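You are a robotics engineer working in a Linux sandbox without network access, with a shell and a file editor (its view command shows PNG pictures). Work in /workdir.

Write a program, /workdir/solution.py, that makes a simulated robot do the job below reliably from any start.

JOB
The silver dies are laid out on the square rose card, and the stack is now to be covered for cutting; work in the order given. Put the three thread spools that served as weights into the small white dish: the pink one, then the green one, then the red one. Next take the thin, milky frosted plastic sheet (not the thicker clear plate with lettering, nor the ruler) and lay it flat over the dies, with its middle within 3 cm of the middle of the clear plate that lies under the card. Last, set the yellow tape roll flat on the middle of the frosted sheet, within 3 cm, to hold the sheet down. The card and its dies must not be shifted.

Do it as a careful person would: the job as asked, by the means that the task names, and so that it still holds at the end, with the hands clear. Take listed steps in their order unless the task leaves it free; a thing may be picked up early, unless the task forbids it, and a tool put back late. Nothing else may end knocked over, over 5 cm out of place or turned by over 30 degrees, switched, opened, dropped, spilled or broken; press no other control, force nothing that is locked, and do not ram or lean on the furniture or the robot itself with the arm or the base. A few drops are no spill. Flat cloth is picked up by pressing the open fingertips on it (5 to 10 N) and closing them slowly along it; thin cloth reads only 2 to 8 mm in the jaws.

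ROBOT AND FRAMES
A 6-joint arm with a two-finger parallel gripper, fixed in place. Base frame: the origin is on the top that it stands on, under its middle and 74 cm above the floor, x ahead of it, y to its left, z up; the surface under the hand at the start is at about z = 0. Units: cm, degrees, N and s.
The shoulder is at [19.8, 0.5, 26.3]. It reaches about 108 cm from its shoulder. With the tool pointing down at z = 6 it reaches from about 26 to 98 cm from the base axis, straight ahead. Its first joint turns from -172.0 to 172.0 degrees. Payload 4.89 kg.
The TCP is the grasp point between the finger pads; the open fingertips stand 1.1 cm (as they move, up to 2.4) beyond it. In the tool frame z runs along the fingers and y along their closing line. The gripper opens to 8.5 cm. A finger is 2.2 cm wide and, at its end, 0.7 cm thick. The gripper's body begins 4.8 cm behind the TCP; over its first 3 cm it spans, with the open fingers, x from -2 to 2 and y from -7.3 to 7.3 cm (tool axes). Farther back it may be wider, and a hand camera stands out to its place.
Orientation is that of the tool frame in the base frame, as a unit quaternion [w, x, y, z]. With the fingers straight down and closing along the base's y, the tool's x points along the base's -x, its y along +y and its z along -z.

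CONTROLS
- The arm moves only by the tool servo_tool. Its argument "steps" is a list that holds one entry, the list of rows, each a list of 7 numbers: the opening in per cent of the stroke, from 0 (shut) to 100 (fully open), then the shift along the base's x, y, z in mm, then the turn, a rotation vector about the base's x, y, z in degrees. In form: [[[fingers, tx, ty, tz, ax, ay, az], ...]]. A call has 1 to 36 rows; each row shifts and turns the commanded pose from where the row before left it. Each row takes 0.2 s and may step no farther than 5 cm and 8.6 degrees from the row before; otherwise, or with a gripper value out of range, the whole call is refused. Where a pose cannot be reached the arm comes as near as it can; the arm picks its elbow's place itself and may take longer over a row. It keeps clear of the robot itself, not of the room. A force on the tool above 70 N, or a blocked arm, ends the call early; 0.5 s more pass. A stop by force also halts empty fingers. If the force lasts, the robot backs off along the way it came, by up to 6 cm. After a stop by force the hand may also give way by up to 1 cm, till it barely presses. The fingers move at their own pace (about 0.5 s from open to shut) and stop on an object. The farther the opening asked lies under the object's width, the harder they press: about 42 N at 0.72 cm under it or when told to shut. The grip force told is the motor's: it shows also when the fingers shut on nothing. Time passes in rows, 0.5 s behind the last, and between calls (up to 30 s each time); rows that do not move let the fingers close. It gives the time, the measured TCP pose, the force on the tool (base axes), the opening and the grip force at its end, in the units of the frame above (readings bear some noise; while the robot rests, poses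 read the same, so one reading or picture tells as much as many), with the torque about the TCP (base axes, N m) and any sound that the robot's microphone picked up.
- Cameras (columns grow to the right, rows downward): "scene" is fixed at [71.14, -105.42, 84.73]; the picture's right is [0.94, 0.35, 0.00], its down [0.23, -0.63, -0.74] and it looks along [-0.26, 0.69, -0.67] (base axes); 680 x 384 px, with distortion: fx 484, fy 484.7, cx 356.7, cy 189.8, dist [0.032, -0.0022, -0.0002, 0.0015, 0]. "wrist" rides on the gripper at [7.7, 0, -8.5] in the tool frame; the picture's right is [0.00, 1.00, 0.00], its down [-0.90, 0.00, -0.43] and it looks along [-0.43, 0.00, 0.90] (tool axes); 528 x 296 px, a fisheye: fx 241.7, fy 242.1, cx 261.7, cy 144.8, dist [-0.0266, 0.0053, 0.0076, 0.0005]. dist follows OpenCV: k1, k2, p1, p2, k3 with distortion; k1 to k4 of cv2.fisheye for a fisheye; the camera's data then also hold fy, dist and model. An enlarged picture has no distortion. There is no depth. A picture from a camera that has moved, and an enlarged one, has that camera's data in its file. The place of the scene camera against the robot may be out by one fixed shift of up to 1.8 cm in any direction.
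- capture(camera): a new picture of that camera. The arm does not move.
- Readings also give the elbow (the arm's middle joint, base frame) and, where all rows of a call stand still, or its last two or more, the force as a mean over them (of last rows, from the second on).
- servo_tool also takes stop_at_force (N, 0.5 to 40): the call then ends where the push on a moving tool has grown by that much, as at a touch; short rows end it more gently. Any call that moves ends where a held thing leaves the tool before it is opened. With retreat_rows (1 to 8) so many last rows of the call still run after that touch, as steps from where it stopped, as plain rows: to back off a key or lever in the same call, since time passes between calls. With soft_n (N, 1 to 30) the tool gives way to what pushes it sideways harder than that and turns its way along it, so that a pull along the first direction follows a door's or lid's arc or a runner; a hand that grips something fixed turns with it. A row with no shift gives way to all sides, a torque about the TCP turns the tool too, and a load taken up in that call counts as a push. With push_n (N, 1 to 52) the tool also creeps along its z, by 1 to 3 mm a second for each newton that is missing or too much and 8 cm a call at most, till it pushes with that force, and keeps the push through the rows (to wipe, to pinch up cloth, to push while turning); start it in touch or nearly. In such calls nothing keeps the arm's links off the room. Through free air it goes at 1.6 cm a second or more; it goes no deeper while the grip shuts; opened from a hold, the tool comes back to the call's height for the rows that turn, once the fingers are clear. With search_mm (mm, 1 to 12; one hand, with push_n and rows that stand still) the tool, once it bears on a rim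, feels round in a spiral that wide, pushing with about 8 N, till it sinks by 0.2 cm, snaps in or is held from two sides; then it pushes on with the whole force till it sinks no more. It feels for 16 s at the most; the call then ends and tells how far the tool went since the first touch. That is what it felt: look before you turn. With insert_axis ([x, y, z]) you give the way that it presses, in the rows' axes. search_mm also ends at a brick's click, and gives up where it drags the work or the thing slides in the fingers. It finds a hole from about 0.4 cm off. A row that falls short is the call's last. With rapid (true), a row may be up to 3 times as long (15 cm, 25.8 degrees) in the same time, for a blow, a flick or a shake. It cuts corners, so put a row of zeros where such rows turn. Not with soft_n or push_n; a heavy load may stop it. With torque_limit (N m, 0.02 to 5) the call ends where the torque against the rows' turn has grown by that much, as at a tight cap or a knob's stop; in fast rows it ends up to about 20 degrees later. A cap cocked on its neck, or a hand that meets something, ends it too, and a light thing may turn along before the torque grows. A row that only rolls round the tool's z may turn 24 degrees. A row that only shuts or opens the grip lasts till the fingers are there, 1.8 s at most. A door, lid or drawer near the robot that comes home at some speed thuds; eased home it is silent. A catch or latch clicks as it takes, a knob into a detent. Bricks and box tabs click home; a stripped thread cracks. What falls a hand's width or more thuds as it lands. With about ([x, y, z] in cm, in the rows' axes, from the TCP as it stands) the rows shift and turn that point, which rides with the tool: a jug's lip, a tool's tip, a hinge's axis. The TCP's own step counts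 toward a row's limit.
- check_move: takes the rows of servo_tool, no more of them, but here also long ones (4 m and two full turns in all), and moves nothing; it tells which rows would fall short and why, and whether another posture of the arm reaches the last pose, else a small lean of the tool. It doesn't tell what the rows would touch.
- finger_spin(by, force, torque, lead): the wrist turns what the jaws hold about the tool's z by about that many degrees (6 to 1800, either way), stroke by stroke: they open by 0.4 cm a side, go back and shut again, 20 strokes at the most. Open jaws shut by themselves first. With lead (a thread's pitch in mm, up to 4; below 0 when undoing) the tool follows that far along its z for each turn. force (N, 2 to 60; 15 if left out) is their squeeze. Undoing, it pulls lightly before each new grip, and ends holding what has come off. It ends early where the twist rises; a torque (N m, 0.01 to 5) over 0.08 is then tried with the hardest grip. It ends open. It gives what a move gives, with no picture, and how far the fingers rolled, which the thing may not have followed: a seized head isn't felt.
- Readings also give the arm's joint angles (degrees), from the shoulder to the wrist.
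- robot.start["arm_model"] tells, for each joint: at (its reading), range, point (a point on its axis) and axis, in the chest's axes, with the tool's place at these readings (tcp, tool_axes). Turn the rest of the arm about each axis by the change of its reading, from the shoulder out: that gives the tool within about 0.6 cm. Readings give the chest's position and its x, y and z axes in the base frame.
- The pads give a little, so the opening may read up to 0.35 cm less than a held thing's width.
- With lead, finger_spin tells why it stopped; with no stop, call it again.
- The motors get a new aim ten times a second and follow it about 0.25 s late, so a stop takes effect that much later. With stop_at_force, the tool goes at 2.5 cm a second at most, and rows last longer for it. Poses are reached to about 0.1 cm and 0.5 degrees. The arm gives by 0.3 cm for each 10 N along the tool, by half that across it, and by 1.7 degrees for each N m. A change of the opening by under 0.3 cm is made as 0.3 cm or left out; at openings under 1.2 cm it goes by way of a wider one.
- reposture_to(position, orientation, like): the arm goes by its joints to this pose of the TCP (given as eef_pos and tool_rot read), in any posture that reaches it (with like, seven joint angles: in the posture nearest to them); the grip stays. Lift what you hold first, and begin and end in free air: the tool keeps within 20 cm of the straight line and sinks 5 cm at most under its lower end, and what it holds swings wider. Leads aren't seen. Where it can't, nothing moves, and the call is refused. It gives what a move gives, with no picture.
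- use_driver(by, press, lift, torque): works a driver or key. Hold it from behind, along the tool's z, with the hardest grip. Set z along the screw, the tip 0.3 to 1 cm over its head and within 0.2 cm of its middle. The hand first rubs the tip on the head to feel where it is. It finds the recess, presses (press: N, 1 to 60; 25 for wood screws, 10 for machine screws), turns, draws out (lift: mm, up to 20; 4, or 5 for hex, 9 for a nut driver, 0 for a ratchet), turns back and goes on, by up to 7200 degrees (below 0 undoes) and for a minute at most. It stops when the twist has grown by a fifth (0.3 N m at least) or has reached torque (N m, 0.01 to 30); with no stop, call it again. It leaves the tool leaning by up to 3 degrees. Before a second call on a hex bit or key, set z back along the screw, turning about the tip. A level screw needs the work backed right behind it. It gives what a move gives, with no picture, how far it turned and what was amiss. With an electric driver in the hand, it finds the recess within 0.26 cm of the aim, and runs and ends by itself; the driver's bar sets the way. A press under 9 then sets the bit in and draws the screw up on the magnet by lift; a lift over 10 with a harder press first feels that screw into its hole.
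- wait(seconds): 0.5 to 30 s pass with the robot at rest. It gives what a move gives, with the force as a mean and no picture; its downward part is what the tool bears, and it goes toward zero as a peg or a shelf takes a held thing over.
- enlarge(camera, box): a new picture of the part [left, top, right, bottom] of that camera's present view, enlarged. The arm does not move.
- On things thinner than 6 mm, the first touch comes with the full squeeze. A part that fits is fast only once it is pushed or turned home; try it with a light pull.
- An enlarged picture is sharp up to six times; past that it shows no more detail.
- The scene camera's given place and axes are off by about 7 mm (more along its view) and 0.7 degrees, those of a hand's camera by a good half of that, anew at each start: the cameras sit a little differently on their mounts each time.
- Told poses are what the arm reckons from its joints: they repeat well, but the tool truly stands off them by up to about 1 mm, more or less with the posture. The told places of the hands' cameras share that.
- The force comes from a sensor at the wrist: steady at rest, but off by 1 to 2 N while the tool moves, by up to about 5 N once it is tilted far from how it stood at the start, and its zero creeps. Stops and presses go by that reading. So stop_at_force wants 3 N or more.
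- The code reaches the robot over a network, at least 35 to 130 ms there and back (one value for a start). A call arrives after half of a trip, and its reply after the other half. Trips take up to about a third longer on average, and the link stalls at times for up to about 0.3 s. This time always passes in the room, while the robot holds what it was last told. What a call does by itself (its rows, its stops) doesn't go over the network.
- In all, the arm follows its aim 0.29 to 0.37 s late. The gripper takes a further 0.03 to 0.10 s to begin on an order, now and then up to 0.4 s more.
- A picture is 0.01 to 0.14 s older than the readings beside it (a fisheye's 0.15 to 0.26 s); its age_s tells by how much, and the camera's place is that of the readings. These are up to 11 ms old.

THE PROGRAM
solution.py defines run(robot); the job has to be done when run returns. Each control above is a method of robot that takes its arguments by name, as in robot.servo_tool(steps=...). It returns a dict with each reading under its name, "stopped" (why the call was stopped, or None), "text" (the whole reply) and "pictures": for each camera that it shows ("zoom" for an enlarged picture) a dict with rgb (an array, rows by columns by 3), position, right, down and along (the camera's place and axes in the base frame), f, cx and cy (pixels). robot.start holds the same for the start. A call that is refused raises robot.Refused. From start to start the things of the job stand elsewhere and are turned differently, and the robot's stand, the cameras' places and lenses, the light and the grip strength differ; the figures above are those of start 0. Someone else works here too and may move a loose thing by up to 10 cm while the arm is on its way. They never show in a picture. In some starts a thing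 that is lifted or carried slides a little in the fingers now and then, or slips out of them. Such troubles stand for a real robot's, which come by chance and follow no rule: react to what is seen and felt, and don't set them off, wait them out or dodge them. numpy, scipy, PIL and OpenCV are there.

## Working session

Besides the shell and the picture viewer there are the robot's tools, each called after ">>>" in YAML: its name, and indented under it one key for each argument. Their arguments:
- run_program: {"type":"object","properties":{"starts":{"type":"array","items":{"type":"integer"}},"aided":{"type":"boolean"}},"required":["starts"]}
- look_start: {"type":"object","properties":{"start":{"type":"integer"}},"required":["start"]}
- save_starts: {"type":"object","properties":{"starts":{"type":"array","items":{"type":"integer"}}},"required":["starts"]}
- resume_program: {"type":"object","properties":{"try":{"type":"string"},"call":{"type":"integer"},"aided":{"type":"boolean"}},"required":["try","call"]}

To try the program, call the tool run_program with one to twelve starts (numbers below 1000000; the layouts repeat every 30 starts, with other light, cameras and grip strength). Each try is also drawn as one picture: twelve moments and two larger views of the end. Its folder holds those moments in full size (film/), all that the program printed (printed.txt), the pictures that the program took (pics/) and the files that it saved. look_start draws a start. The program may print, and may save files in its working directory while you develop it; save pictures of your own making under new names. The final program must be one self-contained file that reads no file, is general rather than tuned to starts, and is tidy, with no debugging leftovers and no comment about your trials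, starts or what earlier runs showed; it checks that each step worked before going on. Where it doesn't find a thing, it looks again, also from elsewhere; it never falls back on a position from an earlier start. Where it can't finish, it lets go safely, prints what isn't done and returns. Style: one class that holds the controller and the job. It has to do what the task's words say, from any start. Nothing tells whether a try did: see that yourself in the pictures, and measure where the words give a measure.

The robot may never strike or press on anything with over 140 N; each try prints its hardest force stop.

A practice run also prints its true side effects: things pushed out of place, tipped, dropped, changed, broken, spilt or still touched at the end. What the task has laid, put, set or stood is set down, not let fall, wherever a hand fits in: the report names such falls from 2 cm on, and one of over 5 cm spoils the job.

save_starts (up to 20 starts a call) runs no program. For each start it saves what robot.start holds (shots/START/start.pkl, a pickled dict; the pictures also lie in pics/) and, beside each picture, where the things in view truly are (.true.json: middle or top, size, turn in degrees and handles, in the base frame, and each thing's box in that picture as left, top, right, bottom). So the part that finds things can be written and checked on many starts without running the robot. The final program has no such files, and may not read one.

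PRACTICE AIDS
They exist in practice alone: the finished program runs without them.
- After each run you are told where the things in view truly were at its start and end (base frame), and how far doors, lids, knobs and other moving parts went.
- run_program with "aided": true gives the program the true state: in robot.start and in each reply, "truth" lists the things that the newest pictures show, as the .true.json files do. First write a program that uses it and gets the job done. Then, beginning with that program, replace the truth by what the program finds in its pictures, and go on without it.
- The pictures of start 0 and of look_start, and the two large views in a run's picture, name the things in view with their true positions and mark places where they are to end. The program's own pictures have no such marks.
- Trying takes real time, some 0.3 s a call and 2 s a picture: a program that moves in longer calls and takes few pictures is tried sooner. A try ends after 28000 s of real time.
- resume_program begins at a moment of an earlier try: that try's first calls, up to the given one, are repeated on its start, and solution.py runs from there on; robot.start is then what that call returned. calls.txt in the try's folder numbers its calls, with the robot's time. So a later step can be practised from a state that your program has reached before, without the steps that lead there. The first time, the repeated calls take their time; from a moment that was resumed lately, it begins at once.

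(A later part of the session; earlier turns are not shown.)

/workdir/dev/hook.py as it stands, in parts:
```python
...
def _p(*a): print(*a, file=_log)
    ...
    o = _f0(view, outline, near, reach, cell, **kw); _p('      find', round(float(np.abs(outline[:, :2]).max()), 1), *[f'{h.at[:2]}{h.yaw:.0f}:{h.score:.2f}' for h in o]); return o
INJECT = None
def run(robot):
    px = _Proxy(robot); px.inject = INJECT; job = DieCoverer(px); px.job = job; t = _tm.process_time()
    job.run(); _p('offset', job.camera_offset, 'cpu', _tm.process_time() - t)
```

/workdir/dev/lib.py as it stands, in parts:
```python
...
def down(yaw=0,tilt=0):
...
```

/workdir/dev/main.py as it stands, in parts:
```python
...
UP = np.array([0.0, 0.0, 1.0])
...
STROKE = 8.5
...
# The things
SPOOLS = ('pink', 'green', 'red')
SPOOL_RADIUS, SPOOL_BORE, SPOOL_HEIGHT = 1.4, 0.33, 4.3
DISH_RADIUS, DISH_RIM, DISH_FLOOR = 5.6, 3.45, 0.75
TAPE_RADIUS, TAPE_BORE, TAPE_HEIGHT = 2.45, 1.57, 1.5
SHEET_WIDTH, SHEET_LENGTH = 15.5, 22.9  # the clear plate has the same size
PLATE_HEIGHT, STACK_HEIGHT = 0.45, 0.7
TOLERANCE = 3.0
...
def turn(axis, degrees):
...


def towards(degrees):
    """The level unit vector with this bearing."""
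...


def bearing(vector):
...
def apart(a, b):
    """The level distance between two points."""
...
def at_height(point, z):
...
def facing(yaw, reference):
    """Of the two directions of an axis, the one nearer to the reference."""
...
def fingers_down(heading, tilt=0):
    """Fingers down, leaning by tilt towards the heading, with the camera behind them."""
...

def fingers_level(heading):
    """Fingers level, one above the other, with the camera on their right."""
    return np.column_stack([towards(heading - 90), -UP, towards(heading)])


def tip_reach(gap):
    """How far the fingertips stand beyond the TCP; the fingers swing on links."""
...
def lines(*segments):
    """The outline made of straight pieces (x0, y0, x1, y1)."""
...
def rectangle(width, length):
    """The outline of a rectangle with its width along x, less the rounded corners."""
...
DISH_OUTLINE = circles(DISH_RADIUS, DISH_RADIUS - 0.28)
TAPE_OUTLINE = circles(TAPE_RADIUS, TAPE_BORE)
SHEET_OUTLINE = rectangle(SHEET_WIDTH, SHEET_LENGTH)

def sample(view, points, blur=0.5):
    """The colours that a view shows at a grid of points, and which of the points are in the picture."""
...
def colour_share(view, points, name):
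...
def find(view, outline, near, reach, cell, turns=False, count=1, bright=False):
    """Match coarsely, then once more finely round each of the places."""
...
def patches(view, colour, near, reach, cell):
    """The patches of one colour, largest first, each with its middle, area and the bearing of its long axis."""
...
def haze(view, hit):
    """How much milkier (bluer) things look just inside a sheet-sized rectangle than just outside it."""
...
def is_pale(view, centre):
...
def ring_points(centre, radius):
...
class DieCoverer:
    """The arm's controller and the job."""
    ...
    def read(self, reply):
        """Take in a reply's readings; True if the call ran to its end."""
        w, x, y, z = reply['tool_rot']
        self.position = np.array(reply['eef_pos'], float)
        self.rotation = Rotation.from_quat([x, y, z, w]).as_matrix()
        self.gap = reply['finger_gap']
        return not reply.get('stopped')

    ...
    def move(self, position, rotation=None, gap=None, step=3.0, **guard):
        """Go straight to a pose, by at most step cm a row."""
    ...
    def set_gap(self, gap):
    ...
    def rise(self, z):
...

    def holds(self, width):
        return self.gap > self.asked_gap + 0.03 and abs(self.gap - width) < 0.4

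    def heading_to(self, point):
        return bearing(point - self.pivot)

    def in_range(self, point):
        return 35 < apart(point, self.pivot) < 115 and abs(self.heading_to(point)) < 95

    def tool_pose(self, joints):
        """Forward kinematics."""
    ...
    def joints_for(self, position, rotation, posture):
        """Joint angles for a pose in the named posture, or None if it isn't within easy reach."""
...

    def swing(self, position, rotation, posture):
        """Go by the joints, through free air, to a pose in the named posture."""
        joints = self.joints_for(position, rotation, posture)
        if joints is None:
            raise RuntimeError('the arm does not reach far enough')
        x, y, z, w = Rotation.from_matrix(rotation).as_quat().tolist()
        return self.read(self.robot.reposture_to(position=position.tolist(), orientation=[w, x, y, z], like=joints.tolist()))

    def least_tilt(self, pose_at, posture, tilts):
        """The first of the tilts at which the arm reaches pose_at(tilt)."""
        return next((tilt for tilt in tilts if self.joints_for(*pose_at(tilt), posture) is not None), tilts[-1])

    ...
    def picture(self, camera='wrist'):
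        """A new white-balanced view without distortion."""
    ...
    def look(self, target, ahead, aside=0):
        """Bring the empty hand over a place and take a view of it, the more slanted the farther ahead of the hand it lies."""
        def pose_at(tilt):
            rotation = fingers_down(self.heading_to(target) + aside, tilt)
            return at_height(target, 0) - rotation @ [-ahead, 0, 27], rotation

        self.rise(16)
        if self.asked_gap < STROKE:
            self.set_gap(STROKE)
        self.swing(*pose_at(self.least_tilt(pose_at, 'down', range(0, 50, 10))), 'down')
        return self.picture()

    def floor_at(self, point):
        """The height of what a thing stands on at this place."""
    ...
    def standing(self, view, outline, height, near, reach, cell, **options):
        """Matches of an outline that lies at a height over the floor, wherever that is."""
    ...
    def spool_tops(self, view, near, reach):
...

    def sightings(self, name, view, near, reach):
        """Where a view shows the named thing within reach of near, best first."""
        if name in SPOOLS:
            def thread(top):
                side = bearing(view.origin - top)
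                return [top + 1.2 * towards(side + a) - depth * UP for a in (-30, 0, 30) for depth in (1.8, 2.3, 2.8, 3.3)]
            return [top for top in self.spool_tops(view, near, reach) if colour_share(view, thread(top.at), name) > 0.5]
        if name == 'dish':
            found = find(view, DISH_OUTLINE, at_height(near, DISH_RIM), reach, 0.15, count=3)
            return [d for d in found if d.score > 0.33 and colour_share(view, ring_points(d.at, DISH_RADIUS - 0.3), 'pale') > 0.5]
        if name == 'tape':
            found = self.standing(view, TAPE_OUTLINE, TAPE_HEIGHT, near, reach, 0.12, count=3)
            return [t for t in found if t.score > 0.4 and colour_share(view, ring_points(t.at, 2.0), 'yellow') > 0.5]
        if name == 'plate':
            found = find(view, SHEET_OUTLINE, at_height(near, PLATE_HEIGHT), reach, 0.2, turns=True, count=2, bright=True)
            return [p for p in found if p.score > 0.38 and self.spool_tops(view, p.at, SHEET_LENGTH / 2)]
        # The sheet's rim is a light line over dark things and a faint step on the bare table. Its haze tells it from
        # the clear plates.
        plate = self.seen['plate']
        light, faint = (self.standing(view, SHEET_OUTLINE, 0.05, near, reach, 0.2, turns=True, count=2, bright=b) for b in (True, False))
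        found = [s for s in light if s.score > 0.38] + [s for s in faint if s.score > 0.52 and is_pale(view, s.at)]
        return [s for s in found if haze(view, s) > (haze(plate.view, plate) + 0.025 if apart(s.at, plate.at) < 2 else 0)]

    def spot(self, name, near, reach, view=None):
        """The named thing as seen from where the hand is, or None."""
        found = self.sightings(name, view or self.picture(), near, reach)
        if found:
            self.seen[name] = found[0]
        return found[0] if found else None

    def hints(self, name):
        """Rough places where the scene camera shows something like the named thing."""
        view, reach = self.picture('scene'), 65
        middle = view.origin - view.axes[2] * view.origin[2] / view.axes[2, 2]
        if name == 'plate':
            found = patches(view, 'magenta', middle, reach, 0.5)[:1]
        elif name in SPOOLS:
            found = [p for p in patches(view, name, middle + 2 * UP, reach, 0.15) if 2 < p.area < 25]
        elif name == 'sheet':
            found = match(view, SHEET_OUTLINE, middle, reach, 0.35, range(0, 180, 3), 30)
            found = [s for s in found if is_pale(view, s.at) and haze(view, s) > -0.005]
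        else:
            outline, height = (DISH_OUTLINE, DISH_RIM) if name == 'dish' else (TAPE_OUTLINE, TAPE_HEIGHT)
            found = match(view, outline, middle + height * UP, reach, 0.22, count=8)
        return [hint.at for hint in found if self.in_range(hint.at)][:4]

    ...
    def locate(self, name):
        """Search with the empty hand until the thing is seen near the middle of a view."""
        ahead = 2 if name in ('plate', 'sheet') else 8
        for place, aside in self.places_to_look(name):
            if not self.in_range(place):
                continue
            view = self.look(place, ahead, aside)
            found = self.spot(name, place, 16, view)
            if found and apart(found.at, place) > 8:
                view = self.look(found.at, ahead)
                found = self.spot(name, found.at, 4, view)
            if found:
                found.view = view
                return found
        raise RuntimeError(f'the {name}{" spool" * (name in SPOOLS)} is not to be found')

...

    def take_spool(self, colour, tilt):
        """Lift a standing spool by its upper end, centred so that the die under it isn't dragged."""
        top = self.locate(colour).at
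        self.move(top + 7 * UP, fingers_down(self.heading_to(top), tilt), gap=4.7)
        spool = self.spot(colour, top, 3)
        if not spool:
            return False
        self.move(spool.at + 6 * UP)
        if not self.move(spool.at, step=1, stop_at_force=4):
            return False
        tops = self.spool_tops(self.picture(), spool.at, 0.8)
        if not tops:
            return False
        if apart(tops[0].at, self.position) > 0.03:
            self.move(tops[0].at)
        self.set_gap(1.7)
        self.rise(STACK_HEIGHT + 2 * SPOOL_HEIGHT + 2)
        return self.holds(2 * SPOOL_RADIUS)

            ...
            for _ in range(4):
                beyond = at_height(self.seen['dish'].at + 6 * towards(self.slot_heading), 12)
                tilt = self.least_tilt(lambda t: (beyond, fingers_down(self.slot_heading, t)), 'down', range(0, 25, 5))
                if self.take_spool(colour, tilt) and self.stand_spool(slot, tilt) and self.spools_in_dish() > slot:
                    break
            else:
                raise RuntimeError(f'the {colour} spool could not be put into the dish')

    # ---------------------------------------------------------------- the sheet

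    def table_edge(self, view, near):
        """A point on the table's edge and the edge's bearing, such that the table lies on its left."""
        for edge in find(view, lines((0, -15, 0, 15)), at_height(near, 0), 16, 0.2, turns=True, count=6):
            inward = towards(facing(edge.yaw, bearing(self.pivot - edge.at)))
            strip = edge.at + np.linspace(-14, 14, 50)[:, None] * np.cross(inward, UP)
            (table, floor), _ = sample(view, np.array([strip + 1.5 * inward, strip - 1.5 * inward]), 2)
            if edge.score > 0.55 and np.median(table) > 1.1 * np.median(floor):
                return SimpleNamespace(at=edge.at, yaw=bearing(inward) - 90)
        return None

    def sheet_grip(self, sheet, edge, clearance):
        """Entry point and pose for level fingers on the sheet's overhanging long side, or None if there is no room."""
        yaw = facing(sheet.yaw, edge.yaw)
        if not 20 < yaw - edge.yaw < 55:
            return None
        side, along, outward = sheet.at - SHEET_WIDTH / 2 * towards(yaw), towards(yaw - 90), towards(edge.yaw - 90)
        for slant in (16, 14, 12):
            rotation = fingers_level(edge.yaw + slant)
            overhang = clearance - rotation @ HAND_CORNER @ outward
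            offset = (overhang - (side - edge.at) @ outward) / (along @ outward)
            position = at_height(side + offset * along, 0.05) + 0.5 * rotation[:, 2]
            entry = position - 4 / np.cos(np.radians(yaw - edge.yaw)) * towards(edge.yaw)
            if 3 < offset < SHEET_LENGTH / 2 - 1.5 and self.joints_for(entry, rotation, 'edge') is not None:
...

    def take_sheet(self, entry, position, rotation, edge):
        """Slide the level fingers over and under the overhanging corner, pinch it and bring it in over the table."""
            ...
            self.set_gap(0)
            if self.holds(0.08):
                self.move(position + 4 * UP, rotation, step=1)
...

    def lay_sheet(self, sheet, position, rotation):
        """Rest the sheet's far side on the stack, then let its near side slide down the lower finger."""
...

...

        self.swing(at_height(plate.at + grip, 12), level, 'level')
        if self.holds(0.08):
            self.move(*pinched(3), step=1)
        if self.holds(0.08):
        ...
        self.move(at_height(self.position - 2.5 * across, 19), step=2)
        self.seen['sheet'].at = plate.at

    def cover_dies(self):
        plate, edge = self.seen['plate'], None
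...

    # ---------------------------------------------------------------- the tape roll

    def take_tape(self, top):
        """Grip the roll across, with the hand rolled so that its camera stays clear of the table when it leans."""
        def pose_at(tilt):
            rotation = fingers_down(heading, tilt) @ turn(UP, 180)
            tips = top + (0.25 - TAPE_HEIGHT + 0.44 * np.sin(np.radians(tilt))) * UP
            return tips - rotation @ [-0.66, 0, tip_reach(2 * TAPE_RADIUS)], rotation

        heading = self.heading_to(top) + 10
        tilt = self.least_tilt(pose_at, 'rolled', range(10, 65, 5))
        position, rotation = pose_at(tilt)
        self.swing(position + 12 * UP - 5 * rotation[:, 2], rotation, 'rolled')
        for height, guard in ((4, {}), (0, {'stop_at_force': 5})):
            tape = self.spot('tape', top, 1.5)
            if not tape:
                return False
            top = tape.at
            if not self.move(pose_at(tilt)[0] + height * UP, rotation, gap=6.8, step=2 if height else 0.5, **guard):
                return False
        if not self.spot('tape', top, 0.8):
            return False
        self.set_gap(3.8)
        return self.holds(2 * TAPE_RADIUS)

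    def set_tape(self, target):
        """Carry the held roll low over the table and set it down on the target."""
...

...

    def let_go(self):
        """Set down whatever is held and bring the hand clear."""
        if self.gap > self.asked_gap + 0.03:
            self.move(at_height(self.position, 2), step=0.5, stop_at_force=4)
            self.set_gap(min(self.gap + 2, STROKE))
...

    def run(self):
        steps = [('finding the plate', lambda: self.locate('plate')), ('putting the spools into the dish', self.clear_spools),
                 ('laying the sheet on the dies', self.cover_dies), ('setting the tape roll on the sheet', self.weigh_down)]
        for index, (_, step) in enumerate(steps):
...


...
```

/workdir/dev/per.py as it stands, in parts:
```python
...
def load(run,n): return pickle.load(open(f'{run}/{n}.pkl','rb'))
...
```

```bash
cd /workdir/dev && python3 - <<'E'
s=open('main.py').read()
def rep(a,b):
    global s
    assert s.count(a)==1,(s.count(a),a)
    s=s.replace(a,b)
def between(a,b,new):
    global s
    i=s.index(a); j=s.index(b,i); s=s[:i]+new+s[j:]

rep("""        self.gap = reply['finger_gap']
""","""        self.joints = np.array(reply['joint angles'], float)
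        self.gap = reply['finger_gap']
        self.holding = reply['grasp_force'] > 5 and self.gap > 0.03
""")
between("    def holds(self, width):","    def heading_to","")
between("    def swing(","    def least_tilt",'''    def swing(self, position, rotation, posture):
        """Go by the joints, through free air, to a pose in the named posture. A wide arc is taken in parts."""
        goal = self.joints_for(position, rotation, posture)
        if goal is None:
            raise RuntimeError('the arm does not reach far enough')
        way = np.linspace(self.joints, goal, int(abs(goal[0] - self.joints[0]) / 50) + 2)[1:-1]
        for place, turned, joints in [(*self.tool_pose(joints), joints) for joints in way] + [(position, rotation, goal)]:
            x, y, z, w = Rotation.from_matrix(turned).as_quat().tolist()
            self.read(self.robot.reposture_to(position=place.tolist(), orientation=[w, x, y, z], like=joints.tolist()))

''')
rep('''"""Bring the empty hand over a place and take a view of it, the more slanted the farther ahead of the hand it lies."""''','''"""Bring the hand over a place and take a view of it, the more slanted the farther ahead it lies."""''')
rep("if self.asked_gap < STROKE:\n","if self.asked_gap < STROKE and not self.holding:\n")
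rep("Search with the empty hand until","Search until")
between("    def sightings(","    def spot(",'''    def fallen_spools(self, view, colour, near, reach):
        """Spools of this colour that lie on their side, with the bearing of their axis."""
        threads = patches(view, colour, at_height(near, self.floor_at(near) + SPOOL_RADIUS), reach, 0.08)
        found = [hit for thread in threads if 4 < thread.area < 14
                 for hit in self.standing(view, FALLEN_OUTLINE, SPOOL_RADIUS, thread.at, 1, 0.1, turns=True)]
        return [spool for spool in found if spool.score > 0.45]

    def sightings(self, name, view, near, reach):
        """Where a view shows the named thing within reach of near, best first."""
        if name in SPOOLS:
            def thread(top):
                side = bearing(view.origin - top)
                return [top + 1.2 * towards(side + a) - depth * UP for a in (-30, 0, 30) for depth in (1.8, 2.3, 2.8, 3.3)]
            upright = [top for top in self.spool_tops(view, near, reach) if colour_share(view, thread(top.at), name) > 0.5]
            return upright or self.fallen_spools(view, name, near, reach)
        if name == 'dish':
            found = find(view, DISH_OUTLINE, at_height(near, DISH_RIM), reach, 0.15, count=3)
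            return [d for d in found if d.score > 0.33 and colour_share(view, ring_points(d.at, DISH_RADIUS - 0.3), 'pale') > 0.5]
        if name == 'tape':
            found = self.standing(view, TAPE_OUTLINE, TAPE_HEIGHT, near, reach, 0.12, count=3)
            return [t for t in found if t.score > 0.4 and colour_share(view, ring_points(t.at, 2.0), 'yellow') > 0.5]
        if name == 'plate':
            found = find(view, SHEET_OUTLINE, at_height(near, PLATE_HEIGHT), reach, 0.2, turns=True, count=2, bright=True)
            return [p for p in found if p.score > 0.38 and self.spool_tops(view, p.at, SHEET_LENGTH / 2)]
        # The sheet's rim is a light line over dark things and a faint step on the bare table. Its haze tells it from
        # the clear plates.
        plate = self.seen['plate']
        light, faint = (self.standing(view, SHEET_OUTLINE, 0.05, near, reach, 0.2, turns=True, count=2, bright=b) for b in (True, False))
        found = [s for s in light if s.score > (0.55 if apart(s.at, plate.at) < 12 else 0.38)]
        found += [s for s in faint if s.score > 0.52 and is_pale(view, s.at)]
        return [s for s in found if haze(view, s) > (haze(plate.view, plate) + 0.025 if apart(s.at, plate.at) < 2 else 0)]

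''')
rep("SHEET_OUTLINE = rect","FALLEN_OUTLINE = rectangle(SPOOL_HEIGHT, 2 * SPOOL_RADIUS)\nSHEET_OUTLINE = rect")

between("    def take_spool(","    # ---------------------------------------------------------------- the sheet",'''    def right_spool(self, spool):
        """Pick up a spool that has fallen over and stand it on the table between the plate and the dish."""
        rotation = fingers_down(facing(spool.yaw, self.heading_to(spool.at)), 25)
        self.set_gap(5.5)
        self.swing(spool.at + 12 * UP, rotation, 'down')
        self.move(spool.at - 1.6 * rotation[:, 2] + 6 * UP, rotation)
        self.move(spool.at - 1.6 * rotation[:, 2], rotation, step=1, stop_at_force=4)
        self.set_gap(1.5)
        self.rise(14)
        if self.holding:
            spool.at = at_height((self.seen['plate'].at + self.seen['dish'].at) / 2, SPOOL_HEIGHT / 2)
            rotation = fingers_rolled(self.heading_to(spool.at), 65)
            self.swing(spool.at + 14 * UP, rotation, 'rolled')
            self.move(spool.at - 1.6 * rotation[:, 2] + 2 * UP, rotation, step=1, stop_at_force=4)
            self.move(self.position - 2.6 * UP, step=0.1, stop_at_force=3)
            self.set_gap(5)

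    def take_spool(self, colour, tilt):
        """Lift a standing spool by its upper end, centred so that the die under it isn't dragged."""
        spool = self.locate(colour)
        if spool.at[2] < SPOOL_HEIGHT - 1:
            self.right_spool(spool)
            return False
        self.move(spool.at + 7 * UP, fingers_down(self.heading_to(spool.at), tilt), gap=4.7)
        spool = self.spot(colour, spool.at, 3)
        if not spool or spool.at[2] < SPOOL_HEIGHT - 1:
            return False
        self.move(spool.at + 6 * UP)
        if not self.move(spool.at, step=1, stop_at_force=4):
            return False
        tops = self.spool_tops(self.picture(), spool.at, 0.8)
        if not tops:
            return False
        if apart(tops[0].at, self.position) > 0.03:
            self.move(tops[0].at)
        self.set_gap(1.7)
        self.rise(STACK_HEIGHT + 2 * SPOOL_HEIGHT + 2)
        return self.holding

    def stand_spool(self, colour, tilt):
        """Stand the held spool in the dish. Three just fit on its floor, so later ones come in from the side."""
        side, twist, entry = SPOOLS[colour]
        rotation, out = fingers_down(self.slot_heading + twist, tilt), towards(self.slot_heading + side)
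        rest = DISH_FLOOR + SPOOL_HEIGHT
        for attempt in range(6):
            self.move(at_height(self.seen['dish'].at, 12), rotation, step=2.5)
            self.seen[colour].at = self.position
            if not self.holding:
                return
            dish = self.spot('dish', self.seen['dish'].at, 5)
            if not dish:
                self.locate('dish')
                continue
            wide, snug = dish.at + (entry + 0.2 * attempt) * out, dish.at + 1.65 * out
            self.move(at_height(wide, 11))
            self.move(at_height(wide, rest + 1.15), step=0.5, stop_at_force=3)
            if self.position[2] < rest + 1.5 and self.still_there(DISH_OUTLINE, dish.at, 0.3):
                if self.move(at_height(snug, rest + 0.35), step=0.2, stop_at_force=3):
                    self.move(at_height(snug, rest - 0.8), step=0.1, stop_at_force=3)
                self.set_gap(3.6)
                return
            self.rise(12)
        raise RuntimeError(f'the {colour} spool does not go into the dish')

    def spools_in_dish(self):
        dish = self.locate('dish')
        fallen = [spool for colour in SPOOLS for spool in self.fallen_spools(dish.view, colour, dish.at, DISH_RADIUS)]
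        return len(self.spool_tops(dish.view, dish.at, DISH_RADIUS - 1) + fallen)

    def clear_spools(self):
        self.slot_heading = self.heading_to(self.locate('dish').at)
        for count, colour in enumerate(SPOOLS, 1):
            for _ in range(5):
                beyond = at_height(self.seen['dish'].at + 6 * towards(self.slot_heading), 12)
                tilt = self.least_tilt(lambda t: (beyond, fingers_down(self.slot_heading, t)), 'down', range(0, 25, 5))
                if self.take_spool(colour, tilt):
                    self.stand_spool(colour, tilt)
                    if self.spools_in_dish() >= count:
                        break
            else:
                raise RuntimeError(f'the {colour} spool could not be put into the dish')

''')
rep("SPOOLS = ('pink', 'green', 'red')\n","""# The spools in their order: on which side of the dish each stands, the hand's twist, and how far out it is lowered.
SPOOLS = {'pink': (30, 0, 1.7), 'green': (-90, 30, 2.2), 'red': (150, -30, 2.3)}
""")
rep("def fingers_level(",'''def fingers_rolled(heading, tilt):
    """Fingers down, leaning by tilt outwards, with the camera ahead where the lean lifts it off the table."""
    return fingers_down(heading + 10, tilt) @ turn(UP, 180)


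def fingers_level(''')
rep("    def hints(self",'''    def still_there(self, outline, place, score):
        """Whether the hand's camera, from close by, sees an outline where it was."""
        return any(hit.score > score and apart(hit.at, place) < 0.7 for hit in find(self.picture(), outline, place, 1, 0.12))

    def hints(self''')
s=s.replace("self.holds(0.08)","self.holding").replace("self.holds(2 * TAPE_RADIUS)","self.holding")

between("    def cover_dies(","    # ---------------------------------------------------------------- the tape roll",'''    def drag_sheet(self, sheet, edge):
        """Press the fingertips on the sheet and slide it to the table's edge, till a corner overhangs."""
        plate, inward, yaw = self.seen['plate'], towards(edge.yaw + 90), edge.yaw + 38
        nearest = sheet.at + (7.5 - (sheet.at - edge.at) @ inward) * inward
        places = [nearest + shift * towards(edge.yaw) for shift in sorted(range(-40, 41, 4), key=abs)]
        goal = next((place for place in places if apart(place, plate.at) > 26 and self.in_range(place)
                     and self.sheet_grip(SimpleNamespace(at=place, yaw=yaw), edge, 1.5)), None)
        if goal is None:
            raise RuntimeError('there is no room for the sheet at the edge of the table')
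        away = bearing(sheet.at - plate.at)
        heading, swivel = facing(away, self.heading_to(sheet.at)), yaw - facing(sheet.yaw, yaw)
        press = at_height(sheet.at + 4.5 * towards(away), 4.5)
        self.set_gap(6)
        self.swing(press + 8 * UP, fingers_down(heading), 'down')
        self.move(press)
        self.move(at_height(press, 1.2), step=0.3, stop_at_force=3)
        self.move(at_height(goal + 4.5 * towards(away + swivel), self.position[2]), fingers_down(heading + swivel),
                  step=0.8, push_n=6)
        sheet.at = goal

    def nudge_sheet(self, sheet):
        """Push the sheet, by the edge that juts out most, towards the plate's middle, with no weight on the dies."""
        plate = self.seen['plate']
        out = max(sheet.yaw + np.arange(4) * 90, key=lambda angle: (sheet.at - plate.at) @ towards(angle))
        half = (SHEET_LENGTH if round((out - sheet.yaw) / 90) % 2 else SHEET_WIDTH) / 2
        rim = at_height(sheet.at + (half + 1.1) * towards(out), PLATE_HEIGHT + tip_reach(6))
        self.set_gap(6)
        self.swing(rim + 10 * UP, fingers_down(facing(out, self.heading_to(rim))), 'down')
        self.move(rim + 1.5 * towards(out) + 3 * UP)
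        self.move(rim + 1.5 * towards(out), step=0.4, stop_at_force=3)
        push = (sheet.at - plate.at) @ towards(out) - 0.6
        self.move(self.position - (1.5 + push) * towards(out), step=0.2, stop_at_force=4)
        self.move(self.position + towards(out), step=0.5)

    def cover_dies(self):
        plate, edge, clearance = self.seen['plate'], None, 1.2
        for _ in range(8):
            sheet = self.locate('sheet')
            if apart(sheet.at, plate.at) < TOLERANCE - 0.6:
                return
            if self.floor_at(sheet.at) == STACK_HEIGHT:
                self.nudge_sheet(sheet)
                continue
            edge = edge or self.table_edge(sheet)
            grip = self.sheet_grip(sheet, edge, clearance)
            if not grip:
                self.drag_sheet(sheet, edge)
            elif self.take_sheet(*grip, edge):
                self.lay_sheet(sheet, *grip[1:])
            else:
                clearance = 1.6 if clearance < 1.6 else 1.2
        raise RuntimeError('the sheet could not be laid on the dies')

''')
between("    def table_edge(","    def sheet_grip(",'''    def table_edge(self, sheet):
        """A point on the table's edge near the sheet and the edge's bearing, such that the table lies on its left."""
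        for aside in (None, 30, -30):
            view = sheet.view if aside is None else self.look(sheet.at, -4, aside)
            for edge in find(view, lines((0, -15, 0, 15)), at_height(sheet.at, 0), 20, 0.2, turns=True, count=8):
                inward = towards(facing(edge.yaw, bearing(self.pivot - edge.at)))
                strip = edge.at + np.linspace(-14, 14, 50)[:, None] * np.cross(inward, UP)
                (table, floor), _ = sample(view, np.array([strip + 1.5 * inward, strip - 1.5 * inward]), 2)
                if edge.score > 0.55 and np.median(table) > 1.1 * np.median(floor):
                    return SimpleNamespace(at=edge.at, yaw=bearing(inward) - 90)
        raise RuntimeError('the edge of the table is not to be found')

''')
rep("""        self.swing(at_height(plate.at + grip, 12), level, 'level')
""","""        self.swing(at_height(plate.at + grip, 12), level, 'level')
        sheet.at = plate.at if self.holding else (sheet.at + plate.at) / 2
""")
rep("        self.seen['sheet'].at = plate.at\n","")

between("    def take_tape(","    def set_tape(",'''    def take_tape(self, top):
        """Grip the roll across, looking again on the way down."""
        def pose_at(tilt):
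            rotation = fingers_rolled(heading, tilt)
            tips = top + (0.25 - TAPE_HEIGHT + 0.44 * np.sin(np.radians(tilt))) * UP
            return tips - rotation @ [-0.66, 0, tip_reach(2 * TAPE_RADIUS)], rotation

        heading = self.heading_to(top)
        tilt = self.least_tilt(pose_at, 'rolled', range(10, 65, 5))
        position, rotation = pose_at(tilt)
        self.swing(position + 12 * UP - 5 * rotation[:, 2], rotation, 'rolled')
        for height, pace in ((4, {'step': 2}), (0, {'step': 0.5, 'stop_at_force': 5})):
            tape = self.spot('tape', top, 1.5)
            if not tape:
                return False
            top = tape.at
            if not self.move(pose_at(tilt)[0] + height * UP, rotation, gap=6.8, **pace):
                self.move(self.position + 0.4 * UP)
        if self.position[2] > pose_at(tilt)[0][2] + 0.9 or not self.still_there(TAPE_OUTLINE, top, 0.4):
            return False
        self.set_gap(3.8)
        return self.holding

''')
rep("""        if self.gap > self.asked_gap + 0.03:
            self.move(at_height(self.position, 2)""","""        if self.holding:
            self.move(at_height(self.position, 2)""")
rep("""    def let_go(self):""",'''    def check(self):
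        sheet = self.locate('sheet')
        if apart(sheet.at, self.seen['plate'].at) > TOLERANCE or not self.spot('tape', sheet.at, TOLERANCE, sheet.view):
            raise RuntimeError('the sheet or the roll is out of place')

    def let_go(self):''')
rep("self.weigh_down)]","self.weigh_down),\n                 ('the last check', self.check)]")
open('main.py','w').write(s)
E
grep -n "holds(" main.py; python3 -c "import main"; cat main.py hook.py > ../solution.py; wc -l main.py
```

```text
770 main.py
```

>>> run_program:
  starts: [35,39,40,43]
  aided: true

```text
start 35: the program ran to its end; ended at 213 s after 125 calls; force stops 0; side effects: none; picture: runs/019_start35/film.png
truly, at the start (base frame, cm): thread spool middle [62.7, -48.3, 2.8], turned 0.0 degrees; small white dish middle [64.0, -5.5, 1.8], turned 114.0 degrees; thread spool middle [69.1, -50.7, 2.8], turned 0.0 degrees; thread spool middle [66.3, -41.0, 2.8], turned 0.0 degrees; frosted plastic shim middle [22.6, -61.0, 0.0], turned 38.0 degrees; stack of plate, topper and dies top [64.9, -48.2, 0.7], turned -1.0 degrees; washi tape roll middle [93.5, -41.4, 0.8], turned 31.0 degrees; clear grid ruler middle [27.6, -36.5, 0.1], turned 113.0 degrees; blue ball stylus middle [50.8, -20.6, 0.5], turned 3.0 degrees; double rose die middle [60.7, -42.2, 0.6], turned -2.0 degrees; brown non-stick liner middle [61.6, -47.6, 0.0], turned 0.0 degrees; pink silicone mat middle [63.7, -44.2, 0.1], turned 0.0 degrees; rose spray die middle [62.9, -48.0, 0.6], turned -2.0 degrees; single rose die middle [66.4, -41.0, 0.6], turned -2.0 degrees; pink rose topper card middle [64.9, -46.1, 0.6], turned -2.0 degrees; scored cutting plate middle [64.9, -48.2, 0.4], turned -1.0 degrees
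truly, at the end (base frame, cm): thread spool middle [65.6, -4.9, 2.9], turned 35.0 degrees; small white dish middle [64.0, -5.5, 1.8], turned 114.0 degrees; thread spool middle [64.0, -7.1, 2.9], turned 65.0 degrees; thread spool middle [62.6, -4.6, 2.9], turned -1.0 degrees; frosted plastic shim middle [66.3, -48.7, 0.7], turned -5.0 degrees; stack of plate, topper and dies top [64.9, -48.2, 0.7], turned -1.0 degrees; washi tape roll middle [66.3, -49.1, 1.5], turned 27.0 degrees; rose spray die middle [62.9, -48.0, 0.6], turned -2.0 degrees; pink rose topper card middle [64.9, -46.1, 0.6], turned -2.0 degrees; scored cutting plate middle [64.9, -48.2, 0.4], turned -1.0 degrees; rosebud die middle [69.8, -45.8, 0.6], turned -2.0 degrees; rose and bud die middle [68.9, -50.6, 0.6], turned -2.0 degrees; pink silicone mat middle [63.7, -44.2, 0.1], turned 0.0 degrees; brown non-stick liner middle [61.6, -47.6, 0.0], turned 0.0 degrees; double rose die middle [60.7, -42.2, 0.6], turned -2.0 degrees; single rose die middle [66.5, -40.9, 0.6], turned -2.0 degrees
Done.

start 39: the program ran to its end; ended at 115 s after 82 calls; force stops 0; side effects: none; picture: runs/019_start39/film.png
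truly, at the start (base frame, cm): thread spool middle [62.7, -48.3, 2.8], turned 0.0 degrees; small white dish middle [77.2, 3.8, 1.8], turned 131.0 degrees; thread spool middle [69.1, -50.7, 2.8], turned 0.0 degrees; thread spool middle [66.3, -41.0, 2.8], turned 0.0 degrees; frosted plastic shim middle [22.6, -61.0, 0.0], turned 38.0 degrees; stack of plate, topper and dies top [64.9, -48.2, 0.7], turned -1.0 degrees; washi tape roll middle [93.1, -37.7, 0.8], turned -61.0 degrees; blue ball stylus middle [50.8, -20.6, 0.5], turned 3.0 degrees; clear grid ruler middle [27.6, -36.5, 0.1], turned 113.0 degrees
truly, at the end (base frame, cm): thread spool middle [78.7, 4.7, 2.9], turned 44.0 degrees; small white dish middle [77.2, 3.8, 1.8], turned 131.0 degrees; thread spool middle [77.3, 2.1, 2.9], turned 72.0 degrees; thread spool middle [75.8, 4.7, 2.9], turned 7.0 degrees; frosted plastic shim middle [22.6, -61.0, 0.0], turned 38.0 degrees; stack of plate, topper and dies top [64.9, -48.2, 0.7], turned -1.0 degrees; washi tape roll middle [93.1, -37.7, 0.8], turned -61.0 degrees; clear grid ruler middle [27.6, -36.5, 0.1], turned 113.0 degrees; blue ball stylus middle [50.8, -20.6, 0.5], turned 3.0 degrees
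Not done: laying the sheet on the dies, setting the tape roll on the sheet, the last check (it found no way there; nothing moved).

start 40: the program ran to its end; ended at 212 s after 129 calls; force stops 0; side effects: none; picture: runs/019_start40/film.png
truly, at the start (base frame, cm): thread spool middle [62.7, -48.3, 2.8], turned 0.0 degrees; small white dish middle [84.6, -8.9, 1.8], turned 67.0 degrees; thread spool middle [69.1, -50.7, 2.8], turned 0.0 degrees; thread spool middle [66.3, -41.0, 2.8], turned 0.0 degrees; frosted plastic shim middle [22.6, -61.0, 0.0], turned 38.0 degrees; stack of plate, topper and dies top [64.9, -48.2, 0.7], turned -1.0 degrees; washi tape roll middle [90.9, -51.5, 0.8], turned -39.0 degrees; clear grid ruler middle [27.6, -36.5, 0.1], turned 113.0 degrees; blue ball stylus middle [50.8, -20.6, 0.5], turned 3.0 degrees; double rose die middle [60.7, -42.2, 0.6], turned -2.0 degrees
truly, at the end (base frame, cm): thread spool middle [86.3, -8.3, 2.9], turned 38.0 degrees; small white dish middle [84.7, -8.9, 1.8], turned 67.0 degrees; thread spool middle [84.6, -10.7, 3.0], turned 62.0 degrees; thread spool middle [83.5, -8.0, 2.9], turned -3.0 degrees; frosted plastic shim middle [65.5, -48.0, 0.7], turned -1.0 degrees; stack of plate, topper and dies top [64.9, -48.2, 0.7], turned -1.0 degrees; washi tape roll middle [65.4, -48.0, 1.5], turned -40.0 degrees; rose spray die middle [62.8, -48.0, 0.6], turned -2.0 degrees; pink rose topper card middle [64.9, -46.1, 0.6], turned -2.0 degrees; scored cutting plate middle [64.9, -48.2, 0.4], turned -1.0 degrees; rosebud die middle [69.8, -45.8, 0.6], turned -2.0 degrees; double rose die middle [60.7, -42.2, 0.6], turned -2.0 degrees; pink silicone mat middle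 [63.7, -44.2, 0.1], turned 0.0 degrees; brown non-stick liner middle [61.6, -47.6, 0.0], turned 0.0 degrees; single rose die middle [66.4, -40.9, 0.6], turned -2.0 degrees; rose and bud die middle [68.8, -50.6, 0.6], turned -2.0 degrees
Done.

start 43: the program ran to its end; ended at 103 s after 74 calls; force stops 0; side effects: none; picture: runs/019_start43/film.png
truly, at the start (base frame, cm): thread spool middle [62.7, -48.3, 2.8], turned 0.0 degrees; small white dish middle [69.1, -4.3, 1.8], turned -125.0 degrees; thread spool middle [69.1, -50.7, 2.8], turned 0.0 degrees; thread spool middle [66.3, -41.0, 2.8], turned 0.0 degrees; frosted plastic shim middle [22.6, -61.0, 0.0], turned 38.0 degrees; stack of plate, topper and dies top [64.9, -48.2, 0.7], turned -1.0 degrees; washi tape roll middle [88.4, -37.7, 0.8], turned 91.0 degrees; blue ball stylus middle [50.8, -20.6, 0.5], turned 3.0 degrees; single rose die middle [66.4, -41.0, 0.6], turned -2.0 degrees; double rose die middle [60.7, -42.2, 0.6], turned -2.0 degrees; leaf trio die middle [70.7, -42.4, 0.6], turned 0.0 degrees; pink silicone mat middle [63.7, -44.2, 0.1], turned 0.0 degrees; pink rose topper card middle [64.9, -46.1, 0.6], turned -2.0 degrees; rosebud die middle [69.8, -45.8, 0.6], turned -2.0 degrees; brown non-stick liner middle [61.6, -47.6, 0.0], turned 0.0 degrees; rose spray die middle [62.9, -48.0, 0.6], turned -2.0 degrees
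truly, at the end (base frame, cm): thread spool middle [70.7, -3.6, 2.9], turned 37.0 degrees; small white dish middle [69.1, -4.3, 1.8], turned -125.0 degrees; thread spool middle [69.1, -6.0, 2.9], turned 65.0 degrees; thread spool middle [67.8, -3.4, 2.9], turned 0.0 degrees; frosted plastic shim middle [22.6, -61.0, 0.0], turned 38.0 degrees; stack of plate, topper and dies top [64.9, -48.2, 0.7], turned -1.0 degrees; washi tape roll middle [88.4, -37.7, 0.8], turned 91.0 degrees; clear grid ruler middle [27.6, -36.5, 0.1], turned 113.0 degrees; blue ball stylus middle [50.8, -20.6, 0.5], turned 3.0 degrees; double rose die middle [60.7, -42.2, 0.6], turned -2.0 degrees; brown non-stick liner middle [61.6, -47.6, 0.0], turned 0.0 degrees; pink silicone mat middle [63.7, -44.2, 0.1], turned 0.0 degrees; rose spray die middle [62.9, -48.0, 0.6], turned -2.0 degrees; single rose die middle [66.5, -40.9, 0.6], turned -2.0 degrees; pink rose topper card middle [64.9, -46.1, 0.6], turned -2.0 degrees; scored cutting plate middle [64.9, -48.2, 0.4], turned -1.0 degrees
Not done: laying the sheet on the dies, setting the tape roll on the sheet, the last check (it found no way there; nothing moved).
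```

```bash
cd /workdir/dev && tail -n 5 ../runs/019_start39/log.txt | cut -c1-200; tail -n 3 ../runs/019_start43/log.txt | cut -c1-200; tail -n 3 ../runs/019_start43/calls.txt; cat > t_ref.py <<'E'
from off import *
from main import *
from types import SimpleNamespace as N
for s,n in ((39,None),(43,None)):
    f=sorted(glob.glob(f'/workdir/runs/019_start{s}/p*.pkl'))[-1]; v=view(f); print(f,v.p['tcp'])
    st=pickle.load(open(f'/workdir/shots/{s%30}/start.pkl','rb'))
    j=DieCoverer(N(start=st)); j.picture=lambda c: v
    for h in j.hints('sheet'):
        for tilt in (0,10,20):
            R=fingers_down(j.heading_to(h),tilt); p=at_height(h,0)-R@[-2,0,27]; q=j.joints_for(p,R,'down')
            if q is not None: print(h,tilt,p,q); break
E
python3 t_ref.py
```

```text
      find 1.4 [78.6   4.63]0:0.94 [77.22  1.99]0:0.93 [75.7   4.64]0:0.82 [76.  2.]0:0.16
79 cover_dies/locate/places_to_look/hints/picture PIC scene
80 cover_dies/locate/look/swing 112.8 p [52.38, -27.46, 29.34] F [0.3, 0.5, 0.1] gap 8.48 
81 cover_dies/locate/look/swing 114.4 p [25.88, -39.62, 29.27] F [0.2, 0.7, -0.2] gap 8.53 
offset [  0.15  -3.15 -11.31] cpu 5.725498147000001
72 cover_dies/locate/places_to_look/hints/picture PIC scene
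73 cover_dies/locate/look/swing 102.7 p [36.94, -33.54, 28.31] F [-0.1, -0.1, 0.4] gap 8.48 
offset [  0.12  -2.92 -11.44] cpu 5.264189532
71 99.0 s enlarge
72 99.2 s enlarge
73 102.7 s reposture_to
/workdir/runs/019_start39/p079.pkl [69.2   3.42 27.03]
[  3.114 -37.04    0.   ] 0 [  3.269 -35.046  27.   ] [-116.865  -18.579    0.     131.691  113.106   90.002  -22.397]
[91.459  3.361  0.   ] 0 [89.461  3.283 27.   ] [-6.985 51.498  0.    40.786 92.278 90.002 -9.232]
[ 22.377 -61.87    0.   ] 0 [ 21.866 -59.937  27.   ] [-87.662  19.759   0.     92.898 112.652  90.002 -12.479]
[ 92.33  -57.321   0.   ] 20 [ 83.072 -51.172  24.688] [-42.742  55.566   0.     43.662 118.989  86.883  -8.609]
/workdir/runs/019_start43/p072.pkl [61.18 -3.66 27.01]
[  6.57  -38.245   0.   ] 0 [  6.54  -36.246  27.   ] [-110.838  -16.684    0.     130.449  113.771   89.998  -21.698]
[ 24.106 -62.16    0.   ] 0 [ 23.546 -60.24   27.   ] [-86.089  20.679   0.     91.577 112.261  89.998 -12.334]
[ 95.635 -57.211   0.   ] 20 [ 86.267 -51.231  24.688] [-41.411  61.545   0.     32.097 113.428  86.977  -8.341]
[ 76.958 -76.185   0.   ] 20 [ 69.383 -68.052  24.688] [-56.131  56.518   0.     41.821 118.113  86.897  -8.562]
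```

```bash
cd /workdir/dev && python3 - <<'E'
s=open('main.py').read()
def rep(a,b):
    global s
    assert s.count(a)==1,(s.count(a),a)
    s=s.replace(a,b)
rep("return 35 < apart(point, self.pivot) < 115 and abs(self.heading_to(point)) < 95","return 45 < apart(point, self.pivot) < 115 and abs(self.heading_to(point)) < 92")
rep("""        self.swing(*pose_at(self.least_tilt(pose_at, 'down', range(0, 50, 10))), 'down')
""","""        with suppress(RuntimeError, self.robot.Refused):  # out of reach: look from where the hand is
            self.swing(*pose_at(self.least_tilt(pose_at, 'down', range(0, 50, 10))), 'down')
""")
rep("from types import","from contextlib import suppress\nfrom types import")
open('main.py','w').write(s)
h=open('hook.py').read()
h=h.replace("INJECT = None\n","")
h=h.replace("px.inject = INJECT","px.inject = globals().get('INJECT')")
open('hook.py','w').write(h)
E
cat > inj.py <<'E'

_st = {}
def _once(k):
    _st[k] = _st.get(k, 0) + 1; return _st[k]
def _raw(px, rows, **kw):
    r = px.r.servo_tool(steps=[rows], **kw); _p('   INJ', r['eef_pos'], r['finger_gap'], r['stopped']); return r
def _case(px):
    d = [t for t in px.start['truth'] if 'dish' in t['name']]
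    return CASES.get(round(d[0]['centre'][0], 1) if d else None, ())
def INJECT(px, name, kw, who):
    j = px.job
    for c in _case(px):
        if c[0] == 'spool' and name == 'servo_tool' and who.endswith('stand_spool/move') and j.position[1] < -38 and _once(c) == c[1]:
            rows = kw['steps'][0]; n = int(len(rows) * c[2]); _raw(px, rows[:n])
            if c[3]: _raw(px, [[20, 0, 0, -3, 5, 5, 0]] * 8)
            _raw(px, [[70, 0, 0, 0, 0, 0, 0]] * 3)
            if c[3]: _raw(px, [[70, 0, 0, 3, -5, -5, 0]] * 8)
            kw['steps'] = [rows[n:]]
        if c[0] == 'dish' and who.endswith('take_spool/set_gap') and _once(c) == c[1]:
            j.seen['dish'].at = j.seen['dish'].at + [c[2], c[3], 0]
        if c[0] == 'off':
            if who.endswith('take_sheet/set_gap') and _once(c) == 2: _st['pl'] = j.seen['plate'].at, j.seen['plate'].yaw; j.seen['plate'].at = _st['pl'][0] + [c[1], c[2], 0]; j.seen['plate'].yaw += c[3]
            if 'locate' in who and 'pl' in _st: j.seen['plate'].at, j.seen['plate'].yaw = _st.pop('pl')
        if c[0] == 'sheet' and name == 'reposture_to' and 'lay_sheet' in who and _once(c) == 1:
            x, y, z, w = Rotation.from_matrix(fingers_level(c[3])).as_quat().tolist(); p = np.array([c[1], c[2], 10.]); q = j.joints_for(p, fingers_level(c[3]), 'level' if c[1] > 38 else 'edge')
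            px.r.reposture_to(position=p.tolist(), orientation=[w, x, y, z], like=q.tolist()); b = -45 * towards(c[3])
            _raw(px, [[100, b[0], b[1], 0, 0, 0, 0]] + [[100, 0, 0, 0, 0, 0, 0]] * 4); _raw(px, [[100, 0, 0, 30, 0, 0, 0]] * 2 + [[0, 0, 0, 0, 0, 0, 0]] * 2)
        if c[0] == 'tape' and name == 'servo_tool' and who.endswith('set_tape/move') and _once(c) == 2:
            rows = kw['steps'][0]; n = int(len(rows) * c[1]); _raw(px, rows[:n]); _raw(px, [[80, 0, 0, 0, 0, 0, 0]] * 2 + [[80, 0, 0, 20, 0, 0, 0]] * 2); rows[n][3] -= 20; rows[n + 1][3] -= 20
            kw['steps'] = [rows[n:]]
E
cat > cases.py <<'E'
CASES = {66.6: [('spool', 1, .45, 0), ('off', 3.5, 0, 0), ('tape', .5)],
         64.0: [('spool', 2, .5, 1), ('off', -2, -3.5, 12), ('dish', 1, 0, -9)],
         75.2: [('spool', 3, .35, 1), ('sheet', 32, -62, 0), ('tape', .72)],
         84.6: [('dish', 2, -8, 5), ('sheet', 44, -58, -12)]}
E
cat main.py hook.py inj.py cases.py > ../solution.py
```

```text
(no output)
```

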